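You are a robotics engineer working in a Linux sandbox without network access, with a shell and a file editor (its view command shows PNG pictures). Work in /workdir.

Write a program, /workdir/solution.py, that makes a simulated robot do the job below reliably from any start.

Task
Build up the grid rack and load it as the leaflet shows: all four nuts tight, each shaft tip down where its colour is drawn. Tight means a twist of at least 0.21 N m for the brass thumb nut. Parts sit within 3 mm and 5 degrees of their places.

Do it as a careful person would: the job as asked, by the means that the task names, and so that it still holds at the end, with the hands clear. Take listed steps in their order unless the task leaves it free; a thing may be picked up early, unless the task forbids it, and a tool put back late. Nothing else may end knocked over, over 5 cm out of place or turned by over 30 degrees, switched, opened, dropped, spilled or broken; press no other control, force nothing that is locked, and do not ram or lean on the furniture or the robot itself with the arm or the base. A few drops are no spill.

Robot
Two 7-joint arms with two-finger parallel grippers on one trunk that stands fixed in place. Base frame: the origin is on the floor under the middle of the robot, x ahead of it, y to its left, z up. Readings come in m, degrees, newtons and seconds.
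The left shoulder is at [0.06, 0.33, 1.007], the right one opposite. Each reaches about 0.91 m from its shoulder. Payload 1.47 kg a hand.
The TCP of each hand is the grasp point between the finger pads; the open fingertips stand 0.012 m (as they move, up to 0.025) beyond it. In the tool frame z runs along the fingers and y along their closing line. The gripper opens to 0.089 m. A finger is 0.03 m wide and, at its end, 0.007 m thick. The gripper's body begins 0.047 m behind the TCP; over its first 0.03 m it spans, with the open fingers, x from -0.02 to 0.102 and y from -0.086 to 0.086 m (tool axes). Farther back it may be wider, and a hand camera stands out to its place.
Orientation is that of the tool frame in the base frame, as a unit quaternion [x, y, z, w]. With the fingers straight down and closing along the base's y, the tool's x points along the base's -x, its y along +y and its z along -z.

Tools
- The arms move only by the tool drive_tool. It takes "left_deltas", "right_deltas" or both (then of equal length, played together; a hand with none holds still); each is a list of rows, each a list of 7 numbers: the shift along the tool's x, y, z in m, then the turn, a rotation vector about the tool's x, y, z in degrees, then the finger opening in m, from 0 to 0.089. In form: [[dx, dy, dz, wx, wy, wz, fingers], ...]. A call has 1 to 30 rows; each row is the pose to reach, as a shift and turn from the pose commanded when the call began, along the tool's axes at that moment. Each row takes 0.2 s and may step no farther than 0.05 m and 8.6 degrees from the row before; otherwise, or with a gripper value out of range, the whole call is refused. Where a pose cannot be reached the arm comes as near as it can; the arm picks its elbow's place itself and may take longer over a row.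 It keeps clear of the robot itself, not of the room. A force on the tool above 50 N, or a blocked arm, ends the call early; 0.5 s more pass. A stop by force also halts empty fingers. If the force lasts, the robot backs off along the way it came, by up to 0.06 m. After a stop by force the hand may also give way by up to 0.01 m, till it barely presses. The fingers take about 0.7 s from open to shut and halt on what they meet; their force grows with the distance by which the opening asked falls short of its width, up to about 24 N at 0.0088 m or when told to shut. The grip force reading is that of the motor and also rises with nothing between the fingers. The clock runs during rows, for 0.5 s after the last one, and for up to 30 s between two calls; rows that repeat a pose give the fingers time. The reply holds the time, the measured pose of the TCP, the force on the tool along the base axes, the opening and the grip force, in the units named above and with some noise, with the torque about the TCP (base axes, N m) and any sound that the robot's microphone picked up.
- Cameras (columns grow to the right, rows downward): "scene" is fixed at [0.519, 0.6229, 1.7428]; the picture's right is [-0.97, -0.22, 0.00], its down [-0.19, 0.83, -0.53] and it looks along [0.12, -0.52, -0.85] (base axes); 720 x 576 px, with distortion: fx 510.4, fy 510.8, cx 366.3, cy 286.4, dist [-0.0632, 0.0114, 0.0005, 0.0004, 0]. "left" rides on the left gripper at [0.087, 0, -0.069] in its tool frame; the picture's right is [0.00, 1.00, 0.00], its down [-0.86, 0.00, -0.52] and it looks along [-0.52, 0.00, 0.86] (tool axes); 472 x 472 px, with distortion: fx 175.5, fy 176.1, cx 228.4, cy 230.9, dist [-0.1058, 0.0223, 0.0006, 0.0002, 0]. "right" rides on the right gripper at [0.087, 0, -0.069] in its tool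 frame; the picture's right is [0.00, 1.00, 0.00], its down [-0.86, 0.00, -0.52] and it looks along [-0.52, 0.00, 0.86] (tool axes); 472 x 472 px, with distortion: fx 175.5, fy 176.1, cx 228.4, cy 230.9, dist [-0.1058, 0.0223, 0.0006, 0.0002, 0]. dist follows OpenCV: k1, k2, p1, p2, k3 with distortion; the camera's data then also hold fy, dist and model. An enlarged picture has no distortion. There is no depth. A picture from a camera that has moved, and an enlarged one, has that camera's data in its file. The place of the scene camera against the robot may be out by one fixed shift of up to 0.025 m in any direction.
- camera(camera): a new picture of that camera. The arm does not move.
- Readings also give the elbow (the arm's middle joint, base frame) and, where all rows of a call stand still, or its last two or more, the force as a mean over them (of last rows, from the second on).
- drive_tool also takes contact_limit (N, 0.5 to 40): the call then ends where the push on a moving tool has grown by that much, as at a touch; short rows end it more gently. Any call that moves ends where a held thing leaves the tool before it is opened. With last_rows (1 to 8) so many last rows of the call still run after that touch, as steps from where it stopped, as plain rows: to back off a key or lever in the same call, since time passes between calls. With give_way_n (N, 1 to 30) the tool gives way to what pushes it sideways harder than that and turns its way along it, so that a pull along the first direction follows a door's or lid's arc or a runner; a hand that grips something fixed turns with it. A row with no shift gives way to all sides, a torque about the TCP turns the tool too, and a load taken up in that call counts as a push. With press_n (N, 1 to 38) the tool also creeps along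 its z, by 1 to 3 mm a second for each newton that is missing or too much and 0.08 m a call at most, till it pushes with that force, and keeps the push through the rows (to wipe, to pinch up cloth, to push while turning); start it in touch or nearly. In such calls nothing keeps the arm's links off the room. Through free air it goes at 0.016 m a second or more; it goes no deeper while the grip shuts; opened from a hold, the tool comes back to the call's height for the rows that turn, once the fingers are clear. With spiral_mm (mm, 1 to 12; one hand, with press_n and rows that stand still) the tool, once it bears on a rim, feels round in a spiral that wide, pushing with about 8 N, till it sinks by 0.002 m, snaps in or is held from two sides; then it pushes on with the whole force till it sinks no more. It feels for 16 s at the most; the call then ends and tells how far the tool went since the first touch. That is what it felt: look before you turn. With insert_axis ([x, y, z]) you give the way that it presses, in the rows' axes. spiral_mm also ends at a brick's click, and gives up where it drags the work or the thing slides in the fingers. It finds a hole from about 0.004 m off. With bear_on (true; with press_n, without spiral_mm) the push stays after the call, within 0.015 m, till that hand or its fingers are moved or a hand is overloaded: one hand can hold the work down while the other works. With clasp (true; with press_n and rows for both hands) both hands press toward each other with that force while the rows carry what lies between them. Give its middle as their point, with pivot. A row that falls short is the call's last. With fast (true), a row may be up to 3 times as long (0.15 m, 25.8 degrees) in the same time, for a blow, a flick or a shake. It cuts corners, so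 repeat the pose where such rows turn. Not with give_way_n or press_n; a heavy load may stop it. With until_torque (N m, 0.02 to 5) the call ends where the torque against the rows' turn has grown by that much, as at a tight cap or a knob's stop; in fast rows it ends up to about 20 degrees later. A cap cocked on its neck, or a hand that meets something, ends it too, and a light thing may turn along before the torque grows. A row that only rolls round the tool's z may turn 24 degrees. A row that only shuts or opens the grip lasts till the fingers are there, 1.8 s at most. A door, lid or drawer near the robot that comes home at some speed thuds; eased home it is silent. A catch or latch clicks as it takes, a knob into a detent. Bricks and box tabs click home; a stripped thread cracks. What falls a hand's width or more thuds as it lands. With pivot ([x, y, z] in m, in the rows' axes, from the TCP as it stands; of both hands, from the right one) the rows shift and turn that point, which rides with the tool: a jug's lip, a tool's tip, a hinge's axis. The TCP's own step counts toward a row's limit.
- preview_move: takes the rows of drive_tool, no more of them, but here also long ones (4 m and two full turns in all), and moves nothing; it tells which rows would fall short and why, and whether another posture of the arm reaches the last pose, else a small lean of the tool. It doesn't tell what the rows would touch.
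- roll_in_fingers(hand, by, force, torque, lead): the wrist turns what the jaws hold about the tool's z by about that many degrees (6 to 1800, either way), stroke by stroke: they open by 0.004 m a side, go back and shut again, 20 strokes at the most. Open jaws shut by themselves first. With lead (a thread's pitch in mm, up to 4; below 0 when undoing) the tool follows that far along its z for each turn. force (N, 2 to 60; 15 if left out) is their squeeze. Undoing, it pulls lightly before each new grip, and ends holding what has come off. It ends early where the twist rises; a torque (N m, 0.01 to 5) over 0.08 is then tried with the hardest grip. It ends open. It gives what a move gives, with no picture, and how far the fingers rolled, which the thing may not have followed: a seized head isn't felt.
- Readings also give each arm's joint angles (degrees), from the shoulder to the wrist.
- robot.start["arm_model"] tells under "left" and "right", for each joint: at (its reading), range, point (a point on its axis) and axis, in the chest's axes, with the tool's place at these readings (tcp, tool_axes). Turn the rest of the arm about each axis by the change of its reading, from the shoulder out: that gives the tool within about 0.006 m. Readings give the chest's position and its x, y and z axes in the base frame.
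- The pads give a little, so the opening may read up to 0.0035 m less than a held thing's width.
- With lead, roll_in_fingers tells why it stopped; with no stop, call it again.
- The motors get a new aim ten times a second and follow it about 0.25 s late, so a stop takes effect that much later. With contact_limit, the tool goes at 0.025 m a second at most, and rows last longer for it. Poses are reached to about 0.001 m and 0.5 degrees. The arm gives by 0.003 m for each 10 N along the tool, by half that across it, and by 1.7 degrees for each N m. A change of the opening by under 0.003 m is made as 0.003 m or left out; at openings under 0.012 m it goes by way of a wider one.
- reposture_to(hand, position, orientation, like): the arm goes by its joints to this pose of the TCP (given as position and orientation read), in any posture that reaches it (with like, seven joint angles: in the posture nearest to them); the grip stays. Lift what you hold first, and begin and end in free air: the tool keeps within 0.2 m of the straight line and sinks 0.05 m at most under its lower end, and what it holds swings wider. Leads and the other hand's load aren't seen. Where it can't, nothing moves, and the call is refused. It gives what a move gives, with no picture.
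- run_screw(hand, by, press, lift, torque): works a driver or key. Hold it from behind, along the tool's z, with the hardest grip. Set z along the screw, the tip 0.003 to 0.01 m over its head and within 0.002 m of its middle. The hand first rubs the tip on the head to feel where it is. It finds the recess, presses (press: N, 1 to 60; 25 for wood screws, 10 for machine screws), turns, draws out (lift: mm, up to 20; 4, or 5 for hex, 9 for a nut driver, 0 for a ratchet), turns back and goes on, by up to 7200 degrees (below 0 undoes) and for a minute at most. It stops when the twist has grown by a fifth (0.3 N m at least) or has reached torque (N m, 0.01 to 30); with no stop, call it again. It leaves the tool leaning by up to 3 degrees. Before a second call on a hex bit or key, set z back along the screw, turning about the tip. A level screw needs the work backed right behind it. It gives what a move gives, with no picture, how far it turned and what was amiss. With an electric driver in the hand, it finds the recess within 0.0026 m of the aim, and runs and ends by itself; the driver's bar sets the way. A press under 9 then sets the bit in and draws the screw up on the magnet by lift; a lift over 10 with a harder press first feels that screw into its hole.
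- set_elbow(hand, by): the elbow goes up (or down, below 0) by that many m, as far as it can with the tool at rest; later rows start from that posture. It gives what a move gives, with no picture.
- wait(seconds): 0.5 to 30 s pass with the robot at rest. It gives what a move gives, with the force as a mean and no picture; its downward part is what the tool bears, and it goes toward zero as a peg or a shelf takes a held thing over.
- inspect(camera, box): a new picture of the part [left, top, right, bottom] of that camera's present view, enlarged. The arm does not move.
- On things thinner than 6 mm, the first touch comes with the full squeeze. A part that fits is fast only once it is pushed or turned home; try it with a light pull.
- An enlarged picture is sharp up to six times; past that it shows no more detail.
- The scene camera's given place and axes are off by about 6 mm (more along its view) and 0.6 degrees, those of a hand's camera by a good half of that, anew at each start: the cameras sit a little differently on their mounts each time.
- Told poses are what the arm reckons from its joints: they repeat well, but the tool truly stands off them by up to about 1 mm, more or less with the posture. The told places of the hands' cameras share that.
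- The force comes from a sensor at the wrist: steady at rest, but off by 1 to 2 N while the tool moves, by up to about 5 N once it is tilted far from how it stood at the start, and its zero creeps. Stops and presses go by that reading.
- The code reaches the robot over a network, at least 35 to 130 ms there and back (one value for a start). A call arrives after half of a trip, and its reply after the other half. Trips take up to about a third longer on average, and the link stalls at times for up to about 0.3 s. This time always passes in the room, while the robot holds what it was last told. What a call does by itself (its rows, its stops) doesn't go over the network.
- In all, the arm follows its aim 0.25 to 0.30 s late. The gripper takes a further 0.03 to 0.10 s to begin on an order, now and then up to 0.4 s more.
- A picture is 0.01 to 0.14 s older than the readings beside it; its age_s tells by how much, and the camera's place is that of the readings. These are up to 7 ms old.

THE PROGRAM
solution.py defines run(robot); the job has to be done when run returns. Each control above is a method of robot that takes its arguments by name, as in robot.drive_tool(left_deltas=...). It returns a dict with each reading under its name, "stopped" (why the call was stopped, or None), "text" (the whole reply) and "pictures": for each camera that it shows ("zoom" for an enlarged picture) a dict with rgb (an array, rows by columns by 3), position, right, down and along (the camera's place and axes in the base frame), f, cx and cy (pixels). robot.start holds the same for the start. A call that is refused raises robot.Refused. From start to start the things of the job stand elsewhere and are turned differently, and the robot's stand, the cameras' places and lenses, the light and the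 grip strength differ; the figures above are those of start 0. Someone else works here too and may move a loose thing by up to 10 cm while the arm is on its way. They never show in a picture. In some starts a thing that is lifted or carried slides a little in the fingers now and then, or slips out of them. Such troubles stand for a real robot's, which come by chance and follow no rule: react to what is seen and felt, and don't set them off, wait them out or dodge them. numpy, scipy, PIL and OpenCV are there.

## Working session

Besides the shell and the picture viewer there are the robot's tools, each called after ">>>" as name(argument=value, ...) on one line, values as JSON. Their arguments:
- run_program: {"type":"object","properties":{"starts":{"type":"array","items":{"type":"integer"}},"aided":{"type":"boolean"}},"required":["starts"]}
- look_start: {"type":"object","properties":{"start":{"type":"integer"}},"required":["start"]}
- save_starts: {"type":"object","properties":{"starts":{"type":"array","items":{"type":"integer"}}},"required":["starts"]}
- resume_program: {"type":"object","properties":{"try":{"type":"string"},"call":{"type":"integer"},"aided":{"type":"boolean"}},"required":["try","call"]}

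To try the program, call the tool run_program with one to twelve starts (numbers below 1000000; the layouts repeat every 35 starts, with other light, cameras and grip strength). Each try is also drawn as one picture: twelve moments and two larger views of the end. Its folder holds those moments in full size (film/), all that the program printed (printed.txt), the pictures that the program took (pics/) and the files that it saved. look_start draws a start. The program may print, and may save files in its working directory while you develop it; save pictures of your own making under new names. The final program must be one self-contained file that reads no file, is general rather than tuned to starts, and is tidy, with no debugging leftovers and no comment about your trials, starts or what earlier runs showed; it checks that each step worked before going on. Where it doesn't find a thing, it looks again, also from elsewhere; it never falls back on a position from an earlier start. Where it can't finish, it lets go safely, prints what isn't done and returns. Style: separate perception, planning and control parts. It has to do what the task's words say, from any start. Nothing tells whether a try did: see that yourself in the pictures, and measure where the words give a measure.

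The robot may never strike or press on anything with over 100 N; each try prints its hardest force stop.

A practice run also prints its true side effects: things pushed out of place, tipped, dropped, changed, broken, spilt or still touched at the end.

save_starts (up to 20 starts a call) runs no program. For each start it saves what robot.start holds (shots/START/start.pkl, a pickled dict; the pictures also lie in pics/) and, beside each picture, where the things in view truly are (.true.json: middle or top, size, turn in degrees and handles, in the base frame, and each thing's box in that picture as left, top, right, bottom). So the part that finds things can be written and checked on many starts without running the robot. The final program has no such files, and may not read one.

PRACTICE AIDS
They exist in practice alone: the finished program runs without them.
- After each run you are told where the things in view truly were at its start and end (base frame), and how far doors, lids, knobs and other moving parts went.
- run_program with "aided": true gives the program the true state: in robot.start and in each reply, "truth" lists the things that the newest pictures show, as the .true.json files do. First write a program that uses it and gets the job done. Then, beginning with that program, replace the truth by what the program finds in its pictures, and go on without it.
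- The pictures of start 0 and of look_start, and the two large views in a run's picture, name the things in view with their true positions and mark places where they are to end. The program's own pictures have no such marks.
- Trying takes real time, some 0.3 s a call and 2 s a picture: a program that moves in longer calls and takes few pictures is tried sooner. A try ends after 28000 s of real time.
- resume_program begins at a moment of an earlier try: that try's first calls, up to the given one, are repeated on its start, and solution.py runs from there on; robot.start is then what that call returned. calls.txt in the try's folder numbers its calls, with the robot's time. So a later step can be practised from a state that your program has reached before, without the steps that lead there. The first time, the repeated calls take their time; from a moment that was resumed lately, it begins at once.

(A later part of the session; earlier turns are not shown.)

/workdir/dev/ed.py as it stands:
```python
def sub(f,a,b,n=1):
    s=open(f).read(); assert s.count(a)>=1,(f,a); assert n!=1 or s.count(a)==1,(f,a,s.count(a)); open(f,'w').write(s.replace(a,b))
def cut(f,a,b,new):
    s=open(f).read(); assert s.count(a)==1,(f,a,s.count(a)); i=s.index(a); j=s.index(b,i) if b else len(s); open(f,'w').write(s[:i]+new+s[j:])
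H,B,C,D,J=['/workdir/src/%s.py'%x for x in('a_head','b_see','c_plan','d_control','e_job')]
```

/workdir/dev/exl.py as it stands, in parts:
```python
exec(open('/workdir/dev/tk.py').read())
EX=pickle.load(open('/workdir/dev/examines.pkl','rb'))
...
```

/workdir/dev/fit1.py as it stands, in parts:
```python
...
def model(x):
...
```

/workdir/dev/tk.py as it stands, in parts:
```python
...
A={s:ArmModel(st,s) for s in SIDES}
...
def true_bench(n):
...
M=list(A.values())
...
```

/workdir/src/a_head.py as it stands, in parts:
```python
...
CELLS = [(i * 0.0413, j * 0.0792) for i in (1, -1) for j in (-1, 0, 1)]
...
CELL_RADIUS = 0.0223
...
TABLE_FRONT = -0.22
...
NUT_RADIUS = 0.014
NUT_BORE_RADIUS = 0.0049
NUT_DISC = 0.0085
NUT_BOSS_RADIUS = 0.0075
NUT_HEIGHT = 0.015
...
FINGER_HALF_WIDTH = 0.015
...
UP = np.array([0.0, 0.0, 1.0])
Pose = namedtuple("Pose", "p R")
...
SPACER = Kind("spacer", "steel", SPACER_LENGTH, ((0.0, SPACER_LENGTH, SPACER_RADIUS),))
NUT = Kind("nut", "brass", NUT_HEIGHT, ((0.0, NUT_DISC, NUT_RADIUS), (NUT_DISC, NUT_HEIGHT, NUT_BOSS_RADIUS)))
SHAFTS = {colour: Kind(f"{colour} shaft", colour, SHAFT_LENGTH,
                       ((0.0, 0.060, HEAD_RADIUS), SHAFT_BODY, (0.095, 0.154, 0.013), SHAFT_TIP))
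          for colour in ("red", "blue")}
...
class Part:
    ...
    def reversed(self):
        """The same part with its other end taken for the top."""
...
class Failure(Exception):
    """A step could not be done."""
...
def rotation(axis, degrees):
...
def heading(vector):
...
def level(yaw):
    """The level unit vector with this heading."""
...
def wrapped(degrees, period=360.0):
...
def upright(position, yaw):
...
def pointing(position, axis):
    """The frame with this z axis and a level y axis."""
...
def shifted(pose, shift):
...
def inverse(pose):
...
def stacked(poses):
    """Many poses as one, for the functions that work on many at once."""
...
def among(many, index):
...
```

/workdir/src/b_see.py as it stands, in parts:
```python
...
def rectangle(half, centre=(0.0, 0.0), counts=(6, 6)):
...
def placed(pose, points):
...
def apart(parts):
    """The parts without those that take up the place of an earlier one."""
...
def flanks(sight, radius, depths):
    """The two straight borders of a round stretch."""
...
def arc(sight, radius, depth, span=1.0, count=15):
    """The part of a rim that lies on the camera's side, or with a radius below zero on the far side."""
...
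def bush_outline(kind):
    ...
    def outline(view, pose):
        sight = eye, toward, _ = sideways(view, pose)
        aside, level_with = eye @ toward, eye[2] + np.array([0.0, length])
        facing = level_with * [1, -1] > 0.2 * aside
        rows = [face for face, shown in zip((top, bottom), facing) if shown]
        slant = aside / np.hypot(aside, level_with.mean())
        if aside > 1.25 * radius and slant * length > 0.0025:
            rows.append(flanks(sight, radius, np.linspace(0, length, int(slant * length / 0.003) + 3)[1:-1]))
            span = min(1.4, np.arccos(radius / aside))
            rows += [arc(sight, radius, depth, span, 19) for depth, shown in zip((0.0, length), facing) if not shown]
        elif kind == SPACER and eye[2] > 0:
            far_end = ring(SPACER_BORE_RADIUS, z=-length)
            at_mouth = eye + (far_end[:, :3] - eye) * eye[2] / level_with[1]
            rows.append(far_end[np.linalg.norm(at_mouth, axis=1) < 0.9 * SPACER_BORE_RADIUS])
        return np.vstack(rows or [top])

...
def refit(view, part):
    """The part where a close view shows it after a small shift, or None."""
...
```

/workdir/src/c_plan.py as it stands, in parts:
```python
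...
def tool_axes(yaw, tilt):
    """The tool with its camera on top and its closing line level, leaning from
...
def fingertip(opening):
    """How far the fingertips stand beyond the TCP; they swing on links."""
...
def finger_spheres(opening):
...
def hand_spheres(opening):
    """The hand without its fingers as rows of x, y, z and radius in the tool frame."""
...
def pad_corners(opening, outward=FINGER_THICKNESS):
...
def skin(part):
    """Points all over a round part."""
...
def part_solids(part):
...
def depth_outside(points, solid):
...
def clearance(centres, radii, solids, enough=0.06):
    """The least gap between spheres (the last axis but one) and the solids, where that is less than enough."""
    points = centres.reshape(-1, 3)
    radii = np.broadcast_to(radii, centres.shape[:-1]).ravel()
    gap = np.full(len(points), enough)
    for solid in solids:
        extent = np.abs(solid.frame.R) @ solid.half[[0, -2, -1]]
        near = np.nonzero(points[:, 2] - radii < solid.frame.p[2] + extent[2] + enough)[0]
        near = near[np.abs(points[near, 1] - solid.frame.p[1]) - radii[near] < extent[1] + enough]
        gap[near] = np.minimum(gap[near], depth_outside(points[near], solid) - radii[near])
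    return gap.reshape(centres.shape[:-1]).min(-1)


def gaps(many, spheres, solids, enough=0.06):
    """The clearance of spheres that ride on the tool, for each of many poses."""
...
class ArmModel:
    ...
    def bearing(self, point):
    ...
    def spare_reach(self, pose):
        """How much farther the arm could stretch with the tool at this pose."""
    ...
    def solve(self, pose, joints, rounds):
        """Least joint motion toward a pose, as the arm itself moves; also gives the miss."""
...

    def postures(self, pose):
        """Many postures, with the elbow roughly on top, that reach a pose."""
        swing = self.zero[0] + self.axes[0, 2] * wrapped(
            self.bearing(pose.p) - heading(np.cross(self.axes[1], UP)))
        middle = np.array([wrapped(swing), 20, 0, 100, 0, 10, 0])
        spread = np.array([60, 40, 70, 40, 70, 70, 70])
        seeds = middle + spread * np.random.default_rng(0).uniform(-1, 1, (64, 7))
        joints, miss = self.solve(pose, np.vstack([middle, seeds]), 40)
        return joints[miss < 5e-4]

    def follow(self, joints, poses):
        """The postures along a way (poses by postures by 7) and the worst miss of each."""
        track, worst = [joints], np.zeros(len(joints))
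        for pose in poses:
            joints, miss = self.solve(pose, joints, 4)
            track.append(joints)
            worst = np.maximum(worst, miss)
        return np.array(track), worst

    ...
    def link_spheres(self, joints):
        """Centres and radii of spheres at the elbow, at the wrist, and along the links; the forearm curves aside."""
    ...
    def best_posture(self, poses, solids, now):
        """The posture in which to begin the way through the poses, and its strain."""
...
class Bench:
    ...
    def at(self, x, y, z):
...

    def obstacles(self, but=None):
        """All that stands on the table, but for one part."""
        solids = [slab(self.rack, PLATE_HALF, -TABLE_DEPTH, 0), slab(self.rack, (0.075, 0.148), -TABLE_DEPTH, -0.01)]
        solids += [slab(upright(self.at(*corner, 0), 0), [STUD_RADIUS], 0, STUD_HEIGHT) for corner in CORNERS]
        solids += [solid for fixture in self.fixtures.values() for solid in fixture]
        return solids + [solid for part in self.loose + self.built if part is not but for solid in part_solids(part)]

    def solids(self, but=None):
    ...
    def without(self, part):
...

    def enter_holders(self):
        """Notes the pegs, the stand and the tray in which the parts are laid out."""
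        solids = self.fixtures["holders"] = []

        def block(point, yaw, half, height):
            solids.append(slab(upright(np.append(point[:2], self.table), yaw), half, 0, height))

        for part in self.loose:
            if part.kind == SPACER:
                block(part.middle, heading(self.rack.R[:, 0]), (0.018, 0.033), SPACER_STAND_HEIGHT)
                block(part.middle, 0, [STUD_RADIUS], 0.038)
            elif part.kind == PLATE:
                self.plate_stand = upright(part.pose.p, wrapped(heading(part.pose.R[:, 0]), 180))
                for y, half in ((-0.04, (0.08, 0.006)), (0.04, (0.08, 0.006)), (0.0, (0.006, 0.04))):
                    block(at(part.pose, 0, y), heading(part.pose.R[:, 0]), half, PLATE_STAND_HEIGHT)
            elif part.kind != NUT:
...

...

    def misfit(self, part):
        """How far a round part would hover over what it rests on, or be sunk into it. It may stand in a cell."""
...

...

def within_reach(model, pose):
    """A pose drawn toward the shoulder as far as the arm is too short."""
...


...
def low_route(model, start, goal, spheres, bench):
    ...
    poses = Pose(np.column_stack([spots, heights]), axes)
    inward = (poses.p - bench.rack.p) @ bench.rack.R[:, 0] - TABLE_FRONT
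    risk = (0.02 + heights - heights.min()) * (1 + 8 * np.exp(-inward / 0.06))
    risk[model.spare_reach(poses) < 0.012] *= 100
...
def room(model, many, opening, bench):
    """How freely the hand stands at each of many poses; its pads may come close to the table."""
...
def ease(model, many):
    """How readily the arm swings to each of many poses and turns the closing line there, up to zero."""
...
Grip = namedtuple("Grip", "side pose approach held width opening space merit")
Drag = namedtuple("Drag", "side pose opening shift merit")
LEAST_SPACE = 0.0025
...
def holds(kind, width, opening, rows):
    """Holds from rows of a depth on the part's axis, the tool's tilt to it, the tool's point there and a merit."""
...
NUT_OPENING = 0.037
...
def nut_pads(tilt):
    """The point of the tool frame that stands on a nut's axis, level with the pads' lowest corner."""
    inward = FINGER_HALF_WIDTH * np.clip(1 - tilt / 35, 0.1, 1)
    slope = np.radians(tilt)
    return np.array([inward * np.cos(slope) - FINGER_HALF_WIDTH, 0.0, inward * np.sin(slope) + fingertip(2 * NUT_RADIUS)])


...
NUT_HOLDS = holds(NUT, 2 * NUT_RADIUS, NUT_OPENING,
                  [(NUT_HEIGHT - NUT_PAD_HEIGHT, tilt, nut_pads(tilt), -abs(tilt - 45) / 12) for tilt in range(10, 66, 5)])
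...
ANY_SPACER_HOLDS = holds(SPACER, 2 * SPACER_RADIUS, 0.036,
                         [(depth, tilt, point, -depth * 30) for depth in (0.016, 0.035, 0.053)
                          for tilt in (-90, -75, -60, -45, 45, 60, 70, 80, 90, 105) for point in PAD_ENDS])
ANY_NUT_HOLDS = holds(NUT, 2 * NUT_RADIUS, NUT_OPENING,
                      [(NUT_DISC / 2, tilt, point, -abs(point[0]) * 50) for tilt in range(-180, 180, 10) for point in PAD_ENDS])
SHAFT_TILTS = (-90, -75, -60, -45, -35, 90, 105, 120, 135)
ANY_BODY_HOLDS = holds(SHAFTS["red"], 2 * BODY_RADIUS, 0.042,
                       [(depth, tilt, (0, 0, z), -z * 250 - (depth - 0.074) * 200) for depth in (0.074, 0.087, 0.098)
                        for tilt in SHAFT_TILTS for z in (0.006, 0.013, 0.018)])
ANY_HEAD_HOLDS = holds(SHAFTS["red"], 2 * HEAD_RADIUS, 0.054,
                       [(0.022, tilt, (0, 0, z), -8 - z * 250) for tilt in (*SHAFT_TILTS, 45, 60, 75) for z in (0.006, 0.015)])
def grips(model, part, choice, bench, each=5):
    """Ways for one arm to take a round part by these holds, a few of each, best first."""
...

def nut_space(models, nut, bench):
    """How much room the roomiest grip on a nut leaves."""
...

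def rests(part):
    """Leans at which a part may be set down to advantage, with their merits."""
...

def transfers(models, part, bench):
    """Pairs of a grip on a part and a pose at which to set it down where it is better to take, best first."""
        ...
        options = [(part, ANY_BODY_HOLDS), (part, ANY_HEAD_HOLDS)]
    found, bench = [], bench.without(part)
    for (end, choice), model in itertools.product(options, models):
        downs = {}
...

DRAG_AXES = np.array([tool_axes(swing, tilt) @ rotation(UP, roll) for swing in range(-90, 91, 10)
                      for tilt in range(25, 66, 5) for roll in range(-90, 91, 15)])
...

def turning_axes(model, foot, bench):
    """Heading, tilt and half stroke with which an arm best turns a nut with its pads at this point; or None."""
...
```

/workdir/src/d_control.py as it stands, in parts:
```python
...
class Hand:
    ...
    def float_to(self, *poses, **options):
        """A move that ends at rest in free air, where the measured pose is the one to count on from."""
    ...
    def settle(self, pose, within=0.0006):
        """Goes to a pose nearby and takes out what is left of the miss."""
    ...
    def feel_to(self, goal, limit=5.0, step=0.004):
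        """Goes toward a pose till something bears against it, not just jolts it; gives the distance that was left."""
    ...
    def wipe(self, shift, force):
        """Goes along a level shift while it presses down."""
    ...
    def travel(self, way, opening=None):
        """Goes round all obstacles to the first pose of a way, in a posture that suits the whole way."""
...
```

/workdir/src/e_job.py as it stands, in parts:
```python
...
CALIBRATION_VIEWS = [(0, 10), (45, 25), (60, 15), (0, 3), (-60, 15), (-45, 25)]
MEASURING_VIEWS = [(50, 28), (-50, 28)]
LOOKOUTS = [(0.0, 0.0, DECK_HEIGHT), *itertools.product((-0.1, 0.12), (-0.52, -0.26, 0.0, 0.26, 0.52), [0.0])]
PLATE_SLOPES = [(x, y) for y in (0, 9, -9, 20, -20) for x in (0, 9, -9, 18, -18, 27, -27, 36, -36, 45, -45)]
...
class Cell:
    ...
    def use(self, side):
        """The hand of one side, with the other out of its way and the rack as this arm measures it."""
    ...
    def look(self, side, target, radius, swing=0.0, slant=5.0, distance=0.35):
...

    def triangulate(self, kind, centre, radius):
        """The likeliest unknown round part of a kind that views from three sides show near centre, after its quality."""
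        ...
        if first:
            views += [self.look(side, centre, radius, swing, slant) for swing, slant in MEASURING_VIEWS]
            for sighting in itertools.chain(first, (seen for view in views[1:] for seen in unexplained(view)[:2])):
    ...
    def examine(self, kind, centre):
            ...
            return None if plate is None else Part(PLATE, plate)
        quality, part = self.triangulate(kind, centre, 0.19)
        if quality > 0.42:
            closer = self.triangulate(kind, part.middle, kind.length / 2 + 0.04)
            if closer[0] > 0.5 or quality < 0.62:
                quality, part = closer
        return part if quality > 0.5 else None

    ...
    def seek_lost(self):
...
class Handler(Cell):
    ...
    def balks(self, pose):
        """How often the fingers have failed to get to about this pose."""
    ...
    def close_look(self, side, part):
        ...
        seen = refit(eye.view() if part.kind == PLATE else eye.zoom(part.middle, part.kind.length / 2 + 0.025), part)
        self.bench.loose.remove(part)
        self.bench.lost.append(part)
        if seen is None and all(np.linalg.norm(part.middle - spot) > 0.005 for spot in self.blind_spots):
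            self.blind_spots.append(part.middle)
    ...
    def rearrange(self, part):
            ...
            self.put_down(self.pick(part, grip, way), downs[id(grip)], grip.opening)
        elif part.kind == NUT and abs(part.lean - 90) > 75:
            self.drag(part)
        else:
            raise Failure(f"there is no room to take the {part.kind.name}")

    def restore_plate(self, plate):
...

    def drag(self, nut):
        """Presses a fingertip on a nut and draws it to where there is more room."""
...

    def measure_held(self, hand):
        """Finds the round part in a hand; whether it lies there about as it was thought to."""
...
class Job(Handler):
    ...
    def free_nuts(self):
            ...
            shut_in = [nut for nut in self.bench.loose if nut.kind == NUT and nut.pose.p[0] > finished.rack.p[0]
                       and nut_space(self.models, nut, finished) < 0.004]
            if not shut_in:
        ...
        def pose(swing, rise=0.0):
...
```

View /workdir/pics/a.png

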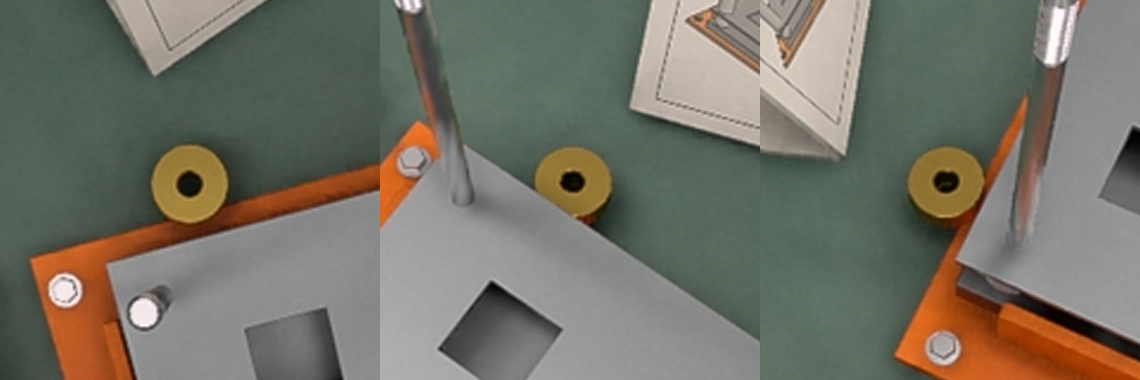

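```bash
cd /workdir; export OMP_NUM_THREADS=1; cat dev/t11.py; cat > dev/t17.py <<'E'
exec(open('/workdir/dev/tk.py').read())
print(M[0].stretch,M[0].wrist_back,M[0].wrist_aside)
G=np.array([(s,t,r) for s in range(-90,91,8) for t in range(20,70,4) for r in range(-90,91,10)])
AX=np.array([tool_axes(s,t)@rotation(UP,r) for s,t,r in G])
def corner_poses(model,pt,op):
    axes=rotation(UP,model.bearing(pt))@AX
    c=np.vstack([pad_corners(op,0.001),pad_corners(op,.006)])@axes.transpose(0,2,1)
    return Pose(pt-c[np.arange(len(c)),c[:,:,2].argmin(1)],axes)
for n,rel in((4,(110,22)),(18,(110,100)),(12,(147,119)),(5,(132,57)),(5,(141,44)),(8,(123,-59)),(8,(113,-77)),(9,(110,22))):
    b=true_bench(n); b.loose=[p for p in b.loose if p.kind!=NUT]; top=b.at(rel[0]/1e3,rel[1]/1e3,-.025); out=[]
    for name,off in(('hook',(0,0,-.002)),('push+y',(.003,-.02,-.006)),('push-y',(.003,.02,-.006))):
        best=(-1,)
        for m in M:
            for op in(.0,.03,.06,.085):
                P=corner_poses(m,top+off,op); ok=np.nonzero(m.spare_reach(P)>.003)[0]
                if not len(ok): continue
                P=among(P,ok); sp=np.minimum(room(m,P,op,b),room(m,shifted(P,UP*.03),op,b)); k=sp.argmax()
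                best=max(best,(round(sp[k]*1e3,1),m.side[0],op,G[ok[k]].tolist()))
        out.append((name,)+best)
    print(n,rel,str(out).replace('np.float64',''))
E
python3 dev/t17.py
```

```text
# nuts behind the rack at random places: can they be freed?
import sys; seeds=list(map(int,sys.argv[1:])); __name__='x'
exec(open('/workdir/dev/mock.py').read())
for seed in seeds:
    r=np.random.default_rng(seed); n=int(r.choice([0,0,0,5,5,8,15,9,1]))
    b=true_bench(n)
    while True:
        xy=np.array([r.uniform(.108,.19),r.uniform(-.22,.24)]); p=b.at(*xy,-.025)
        if min(np.hypot(*(p-m.shoulder)[:2]) for m in M)<.855 and clearance((p-UP*.007)[None],.014,b.obstacles())>.003: break
    def tw(J):
        nuts=[q for q in J.bench.loose if q.kind==NUT]
        for q in nuts:
            if q.pose.p[0]>J.bench.rack.p[0]: J.bench.loose.remove(q)
        J.bench.loose.insert(0,Part(NUT,upright(p,0)))
        def last():
            f=J.bench.finished(); nut=[q for q in J.bench.loose if q.kind==NUT][0]; keep=J.bench; J.bench=f; ok=[]
            for c in CORNERS:
                g,_=J.workable(nut,free_grips(J.models,nut,NUT_HOLDS,f),lambda g:stud_stations(J.hands[g.side].model,g.held,f.at(*c,STUD_HEIGHT),NUT_HEIGHT,.012)); ok.append(g.side[0] if g else '-')
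            J.bench=keep; print('   end',((nut.pose.p-f.rack.p)[:2]*1e3).round(),'grips',''.join(ok))
        J.steps=lambda:[('s',None,()),('free',J.free_nuts,()),('last',last,())]
    print('seed',seed,(xy*1e3).round(),end=' '); main(n,tw); sys.stdout.flush()
0.6488654993829743 0.2467604385246629 0.07592875594342453
4 (110, 22) [('hook', (8.4), 'l', 0.03, [-26, 28, -40]), ('push+y', (9.2), 'l', 0.06, [-34, 36, -50]), ('push-y', (9.0), 'l', 0.0, [6, 24, -30])]
18 (110, 100) [('hook', (5.8), 'l', 0.0, [-50, 44, -90]), ('push+y', (3.7), 'l', 0.0, [30, 28, 50]), ('push-y', (10.3), 'l', 0.085, [-66, 60, -30])]
12 (147, 119) [('hook', (15.0), 'l', 0.03, [-42, 52, -60]), ('push+y', (12.0), 'l', 0.0, [-42, 52, -60]), ('push-y', (15.0), 'l', 0.06, [-42, 52, -60])]
5 (132, 57) [('hook', (15.0), 'l', 0.03, [14, 36, 0]), ('push+y', (15.0), 'l', 0.03, [6, 40, -10]), ('push-y', (11.0), 'l', 0.085, [-2, 36, -10])]
5 (141, 44) [('hook', (15.0), 'l', 0.085, [-10, 44, -20]), ('push+y', (14.1), 'l', 0.03, [-2, 44, -20]), ('push-y', (14.0), 'l', 0.06, [6, 40, 0])]
8 (123, -59) [('hook', (10.2), 'r', 0.0, [-34, 40, -20]), ('push+y', (4.7), 'r', 0.0, [46, 52, 80]), ('push-y', (13.3), 'r', 0.03, [-2, 36, 20])]
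8 (113, -77) [('hook', (4.8), 'r', 0.0, [-34, 32, -50]), ('push+y', (8.8), 'r', 0.0, [46, 44, 90]), ('push-y', (7.2), 'r', 0.0, [-26, 32, 10])]
9 (110, 22) [('hook', (2.3), 'l', 0.085, [-42, 52, -30]), ('push+y', (2.4), 'l', 0.085, [-42, 56, -30]), ('push-y', (2.4), 'l', 0.085, [-34, 48, -30])]
```

```bash
cd /workdir; export OMP_NUM_THREADS=1; cat > /tmp/e.py <<'E'
exec(open('/workdir/dev/ed.py').read())
sub(H,'NUT_DISC = 0.0085','NUT_DISC = 0.0095')
sub(B,'''            rows += [arc(sight, radius, depth, span, 19) for depth, shown in zip((0.0, length), facing) if not shown]
''','''            rows += [arc(sight, radius, depth, span, 19) for depth, shown in zip((0.0, length), facing) if not shown]
            if kind == NUT and abs(eye[2]) < 0.3 * aside:
                rows += [flanks(sight, NUT_BOSS_RADIUS, (0.012, 0.0135)), arc(sight, NUT_BOSS_RADIUS, NUT_HEIGHT, 1.2, 11)]
''')
cut(C,'    def misfit(self, part):','def within_reach','''    def hover(self, part):
        """How high a round part would hover over what it rests on; below zero if sunk into it. It may stand in a cell."""
        points = skin(part)
        over_cells = np.linalg.norm(placed(inverse(self.rack), points)[:, None, :2] - CELLS, axis=2).min(1) < CELL_RADIUS
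        gap = clearance(points[:, None], 0.0, self.obstacles())[~over_cells].min(initial=np.inf)
        return min(gap, points[:, 2].min() - self.table)

    def likeliest(self, candidates):
        """Of pairs of a quality and a newly seen part, the best that is no known part and rests on something."""
        rated = []
        for quality, part in candidates:
            misfit = 0.0 if part.kind.colour in SHAFTS else abs(self.hover(part))
            if misfit < 0.009 and part in apart(self.built + self.loose + [part]):
                rated.append((quality - 20 * max(0.0, misfit - 0.002), part))
        return max(rated, key=lambda entry: entry[0], default=(0.0, None))

    def settled(self, part):
        """A round part that is seen about on the table, laid right onto it."""
        if part.kind == NUT and abs(part.lean - 90) > 78:
            axis = UP * np.sign(part.pose.R[2, 2])
            part = Part(NUT, pointing(part.middle + axis * NUT_HEIGHT / 2, axis))
        sunk = self.table - skin(part)[:, 2].min()
        return Part(part.kind, shifted(part.pose, UP * sunk)) if sunk > (-0.005 if part.kind == NUT else 0.0) else part


''')
sub(J,'        return part if quality > 0.5 else None','        return self.bench.settled(part) if quality > 0.5 else None')
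sub(J,'def triangulate(self, kind, centre, radius):','def triangulate(self, kind, centre, radius, slant):')
sub(J,'for swing, slant in MEASURING_VIEWS]','for swing in (50, -50)]')
sub(J,'MEASURING_VIEWS = [(50, 28), (-50, 28)]\n','')
sub(J,'self.triangulate(kind, centre, 0.19)','self.triangulate(kind, centre, 0.19, 25)')
sub(J,'kind.length / 2 + 0.04)','kind.length / 2 + 0.04, 35)')
sub(C,'Drag = namedtuple("Drag", "side pose opening shift merit")','# A way to shift a part with a fingertip, which is hooked into a nut\'s bore or else pushes from the side.\nDrag = namedtuple("Drag", "side pose opening shift hooked merit")')
# holds for a nut that lies upside down
sub(C,'''    inward = FINGER_HALF_WIDTH * np.clip(1 - tilt / 35, 0.1, 1)
    slope = np.radians(tilt)
    return np.array([inward * np.cos(slope) - FINGER_HALF_WIDTH, 0.0, inward * np.sin(slope) + fingertip(2 * NUT_RADIUS)])
''','''    inward = FINGER_HALF_WIDTH * np.clip(1 - abs(tilt) / 35, 0.1, 1)
    slope = np.radians(abs(tilt))
    return np.array([np.sign(tilt) * (inward * np.cos(slope) - FINGER_HALF_WIDTH), 0.0,
                     inward * np.sin(slope) + fingertip(2 * NUT_RADIUS)])
''')
sub(C,'''SHAFT_TILTS = ''','''UPTURNED_NUT_HOLDS = holds(NUT, 2 * NUT_RADIUS, NUT_OPENING, [(0.002, 180 + tilt, nut_pads(tilt), 0.0) for tilt in range(-30, 76, 5)])
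SHAFT_TILTS = ''')
cut(C,'def transfers(models, part, bench):','    found, bench = [], bench.without(part)','''def any_holds(part):
    """All the holds by which a round part may be moved, each with the part as seen from the end that they count from."""
    if part.kind == NUT:
        return [(part, NUT_HOLDS if part.lean < 15 else ANY_NUT_HOLDS if part.lean < 165 else UPTURNED_NUT_HOLDS)]
    if part.kind == SPACER:
        return [(part, ANY_SPACER_HOLDS), (part.reversed(), ANY_SPACER_HOLDS)]
    return [(part, ANY_BODY_HOLDS), (part, ANY_HEAD_HOLDS)]


def transfers(models, part, bench):
    """Pairs of a grip on a part and a pose at which to set it down where it is better to take, best first."""
''')
sub(C,'in itertools.product(options, models):','in itertools.product(any_holds(part), models):')
cut(C,'DRAG_AXES = ','def turning_axes','''DRAG_AXES = np.array([tool_axes(swing, tilt) @ rotation(UP, roll) for swing in range(-80, 81, 10)
                      for tilt in range(20, 66, 5) for roll in range(-90, 91, 10)])
DRAG_STEP = 0.01
DRAG_SPACE = 0.0015


def roomy_places(models, part, bench):
    """The nearest few level shifts after which a part could be taken with ease."""
    shifts = [level(yaw) * length for length in (0.025, 0.05, 0.08, 0.11, 0.15, 0.2) for yaw in range(0, 360, 30)]
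    found = []
    for shift in shifts:
        moved = Part(part.kind, shifted(part.pose, shift))
        if (clearance(skin(moved), 0.0, bench.obstacles()) > 0.004 and bench.inward(moved.middle) > 0.04
                and grip_space(models, moved, bench) > 0.007):
            found.append(shift)
        if len(found) == 3:
            break
    return np.reshape(found, (-1, 3))


def tip_poses(model, point, opening, bench):
    """The roomiest tool poses that bring the lowest corner of the fingertips to a point."""
    axes = rotation(UP, model.bearing(point)) @ DRAG_AXES
    corners = np.vstack([pad_corners(opening, 0.001), pad_corners(opening, 0.006)]) @ axes.transpose(0, 2, 1)
    weights = np.exp((corners[:, :, 2:].min(1, keepdims=True) - corners[:, :, 2:]) / 0.001)
    poses = Pose(point - (corners * weights).sum(1) / weights.sum(1), axes)
    poses = among(poses, model.spare_reach(poses) > -0.01)
    space = room(model, poses, opening, bench)
    return among(poses, [k for k in np.argsort(-space, kind="stable")[:200] if space[k] > -0.008])


def bite(many, way):
    """How steeply the fingertips' lowest corner stands against a bore's rim when it is drawn along a level way."""
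    edges = many.R[:, :, [0, 2]] * np.sign(many.R[:, 2:, [0, 2]])
    return (edges[:, 2] / np.maximum(way @ edges, 0.5)).min(1)


def sweeps(model, starts, opening, way, length, bench):
    """For each step along a level way, the poses from which the hand has room to go that far, and that room."""
    space = room(model, shifted(starts, UP * 0.03), opening, bench)
    for far in np.arange(0, length + 1e-6, DRAG_STEP):
        space = np.minimum(space, room(model, shifted(starts, way * far), opening, bench))
        starts, space = among(starts, space > DRAG_SPACE), space[space > DRAG_SPACE]
        if not len(space):
            return
        yield far, starts, space


def drags(models, part, bench):
    """Ways to shift a part with a fingertip toward more room, best first."""
    others = bench.without(part)
    goals, points = roomy_places(models, part, others), skin(part)
    tight = min(0.002, clearance(points, 0.0, others.obstacles()) - 0.001)
    found = []
    for model, opening in itertools.product(models if len(goals) else [], (0.012, 0.045, 0.085)):
        touches = tip_poses(model, part.middle + UP * 0.005, opening, others)
        for way, hooked in itertools.product(map(level, range(0, 360, 15)), {False, part.kind == NUT and abs(part.lean - 90) > 75}):
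            free = next((far for far in np.arange(0, 0.12, DRAG_STEP)
                         if clearance(points + way * (far + DRAG_STEP), 0.0, others.obstacles()) < tight), 0.12)
            if (goals @ way).max() < 0.01 or free < 0.01:
                continue
            lead, starts = 0.0, among(touches, bite(touches, way) > 0.5)
            if not hooked:
                line = part.middle - np.outer(np.arange(0, 0.12, 0.001), way)
                behind = line[(clearance(line[:, None], 0.0, part_solids(part)) > 0.008).argmax()]
                lead, free, starts = 0.005, min(free, 0.035), shifted(touches, behind - part.middle - UP * 0.005)
                starts = among(starts, np.min([gaps(shifted(starts, UP * rise), finger_spheres(opening), part_solids(part))
                                               for rise in (0.0, 0.01, 0.02)], axis=0) > 0.001)
            for far, poses, space in sweeps(model, starts, opening, way, free + lead, others):
                progress = np.linalg.norm(goals, axis=1).min() - np.linalg.norm(goals - way * (far - lead), axis=1).min()
                merits = np.minimum(space, 0.006) * 5 + (np.minimum(bite(poses, way), 1.0) * 0.03 if hooked else 0.02)
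                if progress > 0.004:
                    best = merits.argmax()
                    found.append(Drag(model.side, among(poses, best), opening, way * far, hooked, merits[best] + progress))
    return sorted(found, key=lambda drag: -drag.merit)


''')
cut(C,'def nut_space(models, nut, bench):','def rests','''def any_holds_PLACE
def grip_space(models, part, bench):
    """How much room the roomiest grip on a round part leaves."""
    return max((grip.space for (end, choice), model in itertools.product(any_holds(part), models)
                for grip in grips(model, end, choice, bench.without(part), 1)), default=-1.0)


''')
s=open(C).read(); i=s.index('def any_holds(part):'); j=s.index('def transfers('); blk=s[i:j]; s=s[:i]+s[j:]; s=s.replace('def any_holds_PLACE\n',blk); open(C,'w').write(s)
sub(J,'nut_space','grip_space',2)
sub(C,'''    def obstacles(self, but=None):''','''    def inward(self, points):
        """How far points lie from the table's front edge."""
        return (points - self.rack.p) @ self.rack.R[:, 0] - TABLE_FRONT

    def obstacles(self, but=None):''')
sub(C,'''    inward = (poses.p - bench.rack.p) @ bench.rack.R[:, 0] - TABLE_FRONT
    risk = (0.02 + heights - heights.min()) * (1 + 8 * np.exp(-inward / 0.06))''','''    risk = (0.02 + heights - heights.min()) * (1 + 8 * np.exp(-bench.inward(poses.p) / 0.06))''')
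sub(J,'''        elif part.kind == NUT and abs(part.lean - 90) > 75:
            self.drag(part)
        else:
            raise Failure(f"there is no room to take the {part.kind.name}")
''','''        else:
            self.drag(part)
''')
cut(J,'    def drag(self, nut):','    def measure_held(self, hand)','''    def drag(self, part):
        """Shifts a part with a fingertip toward where there is room to take it."""
        options = sorted(drags(self.models, part, self.bench), key=lambda drag: self.balks(drag.pose))
        drag = next(filter(self.bearable, options), None)
        if drag is None:
            raise Failure(f"there is no room to take or to shift the {part.kind.name}")
        self.balked.append(drag.pose)
        seen = refit(self.look(drag.side, part.middle, part.kind.length / 2 + 0.025, distance=0.2), part) or part
        hand, start = self.hands[drag.side], shifted(drag.pose, seen.middle - part.middle)
        hand.travel([shifted(start, UP * 0.03), start, shifted(start, drag.shift)], drag.opening)
        self.bench.lose(part)
        hand.settle(shifted(start, UP * 0.014), 0.0005)
        if drag.hooked:
            hand.feel_to(shifted(start, -UP * 0.003), 3.0, 0.001)
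            hand.wipe(drag.shift, 5.0)
        elif hand.feel_to(start, 3.0, 0.001) < 0.003:
            hand.feel_to(shifted(start, drag.shift), 8.0, 0.003)
        hand.float_to(within_reach(hand.model, shifted(hand.pose, UP * 0.03)), step=0.01, contact_limit=12.0)
        self.seek_lost()

''')
sub(J,'''        self.bench.loose.remove(part)
        self.bench.lost.append(part)
''','''        self.bench.lose(part)
''')
sub(C,'''    def enter_holders(self):''','''    def lose(self, part):
        """Notes that a loose part has to be seen again before it counts as anywhere."""
        self.loose.remove(part)
        self.lost.append(part)

    def enter_holders(self):''')
E
python3 /tmp/e.py; cat > dev/t17.py <<'E'
exec(open('/workdir/dev/tk.py').read())
import sys
for n,rel in((4,(110,22)),(18,(110,100)),(12,(147,119)),(5,(132,57)),(5,(141,44)),(8,(123,-59)),(8,(113,-77)),(9,(110,22)))[int(sys.argv[1])::2]:
    b=true_bench(n); b.loose=[p for p in b.loose if p.kind!=NUT]; nut=Part(NUT,upright(b.at(rel[0]/1e3,rel[1]/1e3,-.025),0)); t=time.time()
    g=roomy_places(M,nut,b); t1=time.time(); D=drags(M,nut,b)
    print(n,rel,'goals',(g[:,:2]*1e3).round().tolist(),len(D),'%.0f %.0fs'%(t1-t,time.time()-t1))
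    for h in True,False:
        for d in [d for d in D if d.hooked==h][:1]: print('   ',h,d.side,d.opening,(d.shift*1e3).round(),d.pose.R[2].round(2),'%.3f'%d.merit,'sp%.1f'%(room(A[d.side],stacked([d.pose]),d.opening,b)[0]*1e3),'strain %.0f'%A[d.side].best_posture([d.pose,shifted(d.pose,d.shift)],b.solids(),A[d.side].zero)[1])
E
python3 dev/t17.py 0 > /tmp/o0 & python3 dev/t17.py 1 >/tmp/o1; wait; cat /tmp/o0 /tmp/o1
```

```text
4 (110, 22) goals [[25.0, 0.0], [22.0, 12.0], [13.0, 22.0]] 121 1 21s
    True left 0.012 [10. 17.  0.] [ 0.42  0.07 -0.91] 0.074 sp5.8 strain 2
    False left 0.045 [ 0. 30.  0.] [ 0.38  0.32 -0.87] 0.058 sp5.1 strain 6
12 (147, 119) goals [[43.0, 25.0], [25.0, 43.0], [0.0, 50.0]] 231 5 33s
    True left 0.085 [ 0. 50.  0.] [ 0.56 -0.1  -0.82] 0.110 sp6.7 strain 3
    False left 0.012 [19. -5.  0.] [ 0.   -0.64 -0.77] 0.052 sp4.5 strain 3
5 (141, 44) goals [[-13.0, -22.0], [-0.0, -25.0], [0.0, 110.0]] 204 7 17s
    True left 0.012 [-10. -17.   0.] [ 0.7   0.12 -0.71] 0.080 sp14.1 strain inf
    False left 0.012 [-15. -26.   0.] [ 0.7  -0.12 -0.71] 0.075 sp6.4 strain inf
8 (113, -77) goals [[25.0, 43.0], [40.0, -69.0], [69.0, -40.0]] 29 3 10s
    True right 0.085 [ 0. 30.  0.] [ 0.47 -0.17 -0.87] 0.058 sp1.7 strain inf
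    False right 0.045 [-0. -0.  0.] [ 0.56 -0.1  -0.82] 0.055 sp6.9 strain inf
18 (110, 100) goals [[69.0, 40.0], [40.0, 69.0], [0.0, 80.0]] 0 7 21s
5 (132, 57) goals [[-0.0, -25.0], [13.0, -22.0], [-0.0, -50.0]] 151 2 13s
    True left 0.012 [ -0. -50.   0.] [ 0.66 -0.24 -0.71] 0.085 sp10.2 strain inf
    False left 0.085 [ -0. -30.   0.] [ 0.63  0.11 -0.77] 0.072 sp5.4 strain inf
8 (123, -59) goals [[22.0, 12.0], [13.0, 22.0], [-0.0, -110.0]] 109 4 17s
    True right 0.012 [10. 17.  0.] [ 0.6   0.22 -0.77] 0.080 sp6.1 strain inf
    False right 0.012 [-0. -0.  0.] [ 0.66  0.24 -0.71] 0.055 sp8.7 strain inf
9 (110, 22) goals [] 0 13 12s
```

```bash
cd /workdir; export OMP_NUM_THREADS=1; cat > /tmp/e.py <<'E'
exec(open('/workdir/dev/ed.py').read())
cut(C,'''    for solid in solids:
        extent''','    return gap.reshape','''    lows, highs = points.T - radii - enough, points.T + radii + enough
    lowest, highest = lows.min(1, initial=np.inf), highs.max(1, initial=-np.inf)
    for solid in solids:
        extent = np.abs(solid.frame.R) @ solid.half[[0, -2, -1]]
        low, high = solid.frame.p - extent, solid.frame.p + extent
        if (low < highest).all() and (high > lowest).all():
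            near = np.nonzero((lows[2] < high[2]) & (lows[1] < high[1]) & (highs[1] > low[1]))[0]
            near = near[(lows[0, near] < high[0]) & (highs[0, near] > low[0])]
            gap[near] = np.minimum(gap[near], depth_outside(points[near], solid) - radii[near])
''')
cut(C,'    def postures(self, pose):','    def follow(self','''    def seeds(self, point, count):
        """Postures with the elbow roughly on top from which to reach for a point."""
        swing = self.zero[0] + self.axes[0, 2] * wrapped(self.bearing(point) - heading(np.cross(self.axes[1], UP)))
        middle = np.array([wrapped(swing), 20, 0, 100, 0, 10, 0])
        spread = np.array([60, 40, 70, 40, 70, 70, 70])
        return np.vstack([middle, middle + spread * np.random.default_rng(0).uniform(-1, 1, (count - 1, 7))])

    def postures(self, pose):
        """Many postures that reach a pose."""
        joints, miss = self.solve(pose, self.seeds(pose.p, 65), 40)
        return joints[miss < 5e-4]

    def able(self, many, solids, tries=10):
        """Whether the arm gets to each of many nearby poses with its links clear of the solids."""
        done = np.zeros(len(many.p), bool)
        for seed in self.seeds(many.p[0], tries) if len(done) else []:
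            left = np.nonzero(~done)[0]
            joints, miss = self.solve(among(many, left), np.tile(seed, (len(left), 1)), 24)
            done[left] = (miss < 5e-4) & (clearance(*self.link_spheres(joints), solids, 0.02) > 0.012)
            if done.all():
                break
        return done

''')
sub(C,'''    return among(poses, [k for k in np.argsort(-space, kind="stable")[:200] if space[k] > -0.008])
''','''    poses = among(poses, [k for k in np.argsort(-space, kind="stable")[:400] if space[k] > -0.008])
    return among(poses, np.nonzero(model.able(poses, bench.solids()))[0][:150])
''')
sub(C,'if progress > 0.004:','if far > lead and progress > 0.004:')
cut(C,'def grip_space(models, part, bench):','def rests','''def grip_space(models, part, bench):
    """How much room the roomiest grip on a round part leaves."""
    best = -1.0
    for (end, choice), model in itertools.product(any_holds(part), models):
        options = [grip for grip in grips(model, end, choice, bench.without(part), 3) if grip.space > max(best, 0.0)][:24]
        able = model.able(stacked([grip.pose for grip in options]), bench.solids(part))
        best = max([best, *(grip.space for grip, good in zip(options, able) if good)])
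    return best


''')
E
python3 /tmp/e.py; python3 dev/t17.py 0 > /tmp/o0 & python3 dev/t17.py 1 >/tmp/o1; wait; cat /tmp/o0 /tmp/o1
```

```text
4 (110, 22) goals [[25.0, 0.0], [22.0, 12.0], [13.0, 22.0]] 99 1 12s
    True left 0.012 [10. 17.  0.] [ 0.42  0.07 -0.91] 0.074 sp5.8 strain 2
    False left 0.045 [ 0. 30.  0.] [ 0.38  0.32 -0.87] 0.058 sp5.1 strain 6
12 (147, 119) goals [[43.0, 25.0], [25.0, 43.0], [0.0, 50.0]] 228 3 17s
    True left 0.085 [ 0. 50.  0.] [ 0.56 -0.1  -0.82] 0.110 sp6.7 strain 3
    False left 0.012 [19. -5.  0.] [ 0.   -0.64 -0.77] 0.052 sp4.5 strain 3
5 (141, 44) goals [[0.0, 110.0], [0.0, 150.0], [0.0, 200.0]] 82 9 19s
    True left 0.012 [10. 39.  0.] [ 0.66 -0.38 -0.64] 0.090 sp4.5 strain inf
    False left 0.045 [10. 39.  0.] [ 0.66 -0.38 -0.64] 0.067 sp2.7 strain inf
8 (113, -77) goals [[40.0, -69.0], [69.0, -40.0], [-0.0, -110.0]] 5 5 8s
    True right 0.012 [ 5. -9.  0.] [ 0.37  0.44 -0.82] 0.048 sp3.3 strain 4
18 (110, 100) goals [[69.0, 40.0], [40.0, 69.0], [0.0, 80.0]] 0 4 12s
5 (132, 57) goals [[55.0, 95.0], [0.0, 110.0], [0.0, 150.0]] 66 7 18s
    True left 0.045 [25. 43.  0.] [ 0.7   0.12 -0.71] 0.089 sp8.8 strain inf
    False left 0.045 [15. 26.  0.] [ 0.56 -0.32 -0.77] 0.064 sp4.7 strain 6
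8 (123, -59) goals [[-0.0, -110.0], [55.0, -95.0], [-75.0, -130.0]] 46 6 18s
    True right 0.012 [ 21. -21.   0.] [ 0.61  0.35 -0.71] 0.084 sp5.4 strain inf
    False right 0.045 [ 5. -9.  0.] [ 0.43 -0.25 -0.87] 0.047 sp5.1 strain inf
9 (110, 22) goals [] 0 7 3s
```

```bash
cd /workdir; export OMP_NUM_THREADS=1; python3 - <<'E'
exec(open('/workdir/dev/tk.py').read())
import matplotlib; matplotlib.use('Agg')
E
python3 - <<'E'
exec(open('/workdir/dev/tk.py').read())
im=np.full((520,900,3),255,np.uint8); px=lambda x,y:(int(450-y*1000),int(260-x*1000))
cv2.rectangle(im,px(.09,.135),px(-.09,-.135),(0,0,0)); cv2.rectangle(im,px(.1,.165),px(-.1,-.165),(255,128,0))
for n in range(20):
    b=true_bench(n); L=[(p.pose.p-b.rack.p)[:2] for p in b.loose if p.kind==NUT]
    for q in L: cv2.circle(im,px(*q),14,(200,150,0)); cv2.putText(im,str(n),(px(*q)[0]-8,px(*q)[1]+4),0,.4,(0,0,255))
    if n==0:
        for s in b.solids()[5:]:
            if len(s.half)==3: cv2.polylines(im,[np.array([px(*(at(s.frame,i*s.half[0],j*s.half[1])-b.rack.p)[:2]) for i,j in((1,1),(1,-1),(-1,-1),(-1,1))])],True,(150,150,150))
    print(n,len(L),[(q*1e3).round().astype(int).tolist() for q in L if q[0]>0],end='; ')
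Image.fromarray(im).save('pics/a.png')
E
```

```text
0 4 [[99, -249]]; 1 4 [[118, -206]]; 2 4 []; 3 4 []; 4 4 [[110, 22]]; 5 4 []; 6 4 []; 7 4 []; 8 4 [[76, -229]]; 9 4 []; 10 4 []; 11 4 [[134, -182]]; 12 4 [[147, 119]]; 13 4 []; 14 4 [[139, -257]]; 15 4 []; 16 4 [[99, 226]]; 17 4 []; 18 4 [[110, 100], [76, -294]]; 19 4 [[143, 21], [163, -196]]; Traceback (most recent call last):
  File "<stdin>", line 2, in <module>
ModuleNotFoundError: No module named 'matplotlib'
```

View /workdir/pics/a.png

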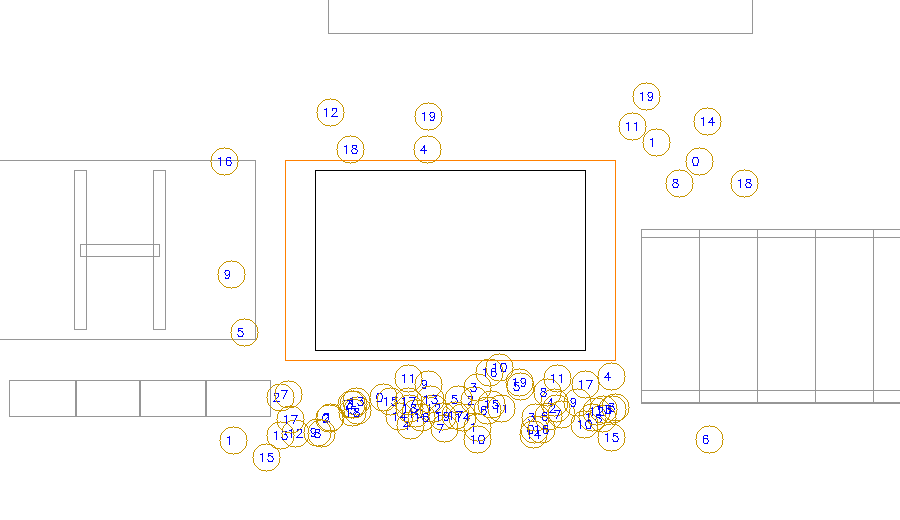

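```bash
cd /workdir; export OMP_NUM_THREADS=1; python3 - <<'E'
exec(open('/workdir/dev/tk.py').read())
b=true_bench(18); b.loose=[p for p in b.loose if p.kind!=NUT]; nut=Part(NUT,upright(b.at(.110,.100,-.025),0)); m=M[0]
G=np.array([(s,t,r) for s in range(-80,81,10) for t in range(20,66,5) for r in range(-90,91,10)])
for op in 0.0,.012,.045,.085:
    T=tip_poses(m,nut.middle+UP*.005,op,b); sp=room(m,T,op,b); print(op,len(sp),(sp[:8]*1e3).round(1))
    for k in range(min(3,len(sp))):
        P=among(T,[k]); g=G[np.abs(rotation(UP,m.bearing(nut.middle))@DRAG_AXES-P.R[0]).sum((1,2)).argmin()]
        print('   ',g,'fing %.1f body %.1f reach %.1f'%(gaps(P,finger_spheres(op),b.obstacles())[0]*1e3,gaps(P,hand_spheres(op),b.solids())[0]*1e3,m.spare_reach(P)[0]*1e3),'bite',[round(bite(P,level(a))[0],1) for a in(0,45,90)],[round(room(m,shifted(P,level(a)*.02),op,b)[0]*1e3,1) for a in (0,45,90,135)])
E
```

```text
0.0 146 [ 3.7  2.8  2.3 -0.2 -0.2 -1.2 -1.3 -1.5]
    [-50  45 -80] fing 8.3 body 3.7 reach 13.4 bite [np.float64(0.1), np.float64(0.1), np.float64(0.2)] [np.float64(-8.4), np.float64(-1.8), np.float64(-5.5), np.float64(-4.2)]
    [-50  50 -80] fing 7.5 body 2.8 reach 18.3 bite [np.float64(0.1), np.float64(0.1), np.float64(0.3)] [np.float64(-3.5), np.float64(0.5), np.float64(-12.1), np.float64(-8.2)]
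    [-50  40 -80] fing 9.1 body 2.3 reach 7.3 bite [np.float64(0.1), np.float64(0.1), np.float64(0.2)] [np.float64(-14.5), np.float64(-7.7), np.float64(0.8), np.float64(-3.7)]
0.012 135 [ 3.2  2.7  1.9  0.5  0.5  0.1 -0.6 -0.9]
    [-50  45 -80] fing 8.3 body 3.2 reach 13.0 bite [np.float64(0.1), np.float64(0.1), np.float64(0.2)] [np.float64(-8.8), np.float64(-2.1), np.float64(-0.5), np.float64(-3.3)]
    [-50  55 -80] fing 6.8 body 2.7 reach 22.3 bite [np.float64(0.2), np.float64(0.2), np.float64(0.3)] [np.float64(0.5), np.float64(-1.5), np.float64(-10.9), np.float64(-10.9)]
    [-50  50 -80] fing 7.5 body 1.9 reach 18.3 bite [np.float64(0.1), np.float64(0.1), np.float64(0.3)] [np.float64(-3.5), np.float64(-0.5), np.float64(-7.2), np.float64(-7.2)]
0.045 103 [-0.2 -0.3 -1.6 -2.  -2.  -2.1 -2.1 -2.4]
    [-50  55 -80] fing 6.8 body -0.2 reach 21.6 bite [np.float64(0.2), np.float64(0.2), np.float64(0.3)] [np.float64(-0.2), np.float64(-1.2), np.float64(-3.6), np.float64(-3.6)]
    [-50  50 -80] fing 7.5 body -0.3 reach 16.5 bite [np.float64(0.1), np.float64(0.1), np.float64(0.3)] [np.float64(-5.3), np.float64(1.4), np.float64(3.7), np.float64(-6.6)]
    [ 40  40 -30] fing -1.1 body -1.6 reach 17.1 bite [np.float64(1.1), np.float64(0.7), np.float64(0.8)] [np.float64(-3.4), np.float64(-12.9), np.float64(-14.2), np.float64(-16.0)]
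0.085 73 [ 2.   0.8 -0.2 -0.2 -0.3 -0.4 -1.1 -1.2]
    [70 50 20] fing 2.0 body 4.5 reach 6.7 bite [np.float64(1.2), np.float64(1.1), np.float64(1.3)] [np.float64(-13.2), np.float64(-12.1), np.float64(-8.2), np.float64(-7.3)]
    [70 55 20] fing 0.8 body 1.4 reach 7.1 bite [np.float64(1.1), np.float64(1.1), np.float64(1.1)] [np.float64(-12.6), np.float64(-7.2), np.float64(-1.8), np.float64(-13.5)]
    [-70  65 -20] fing 2.0 body -0.2 reach 4.8 bite [np.float64(0.8), np.float64(0.7), np.float64(0.5)] [np.float64(-17.0), np.float64(-11.5), np.float64(-0.2), np.float64(-0.4)]
```

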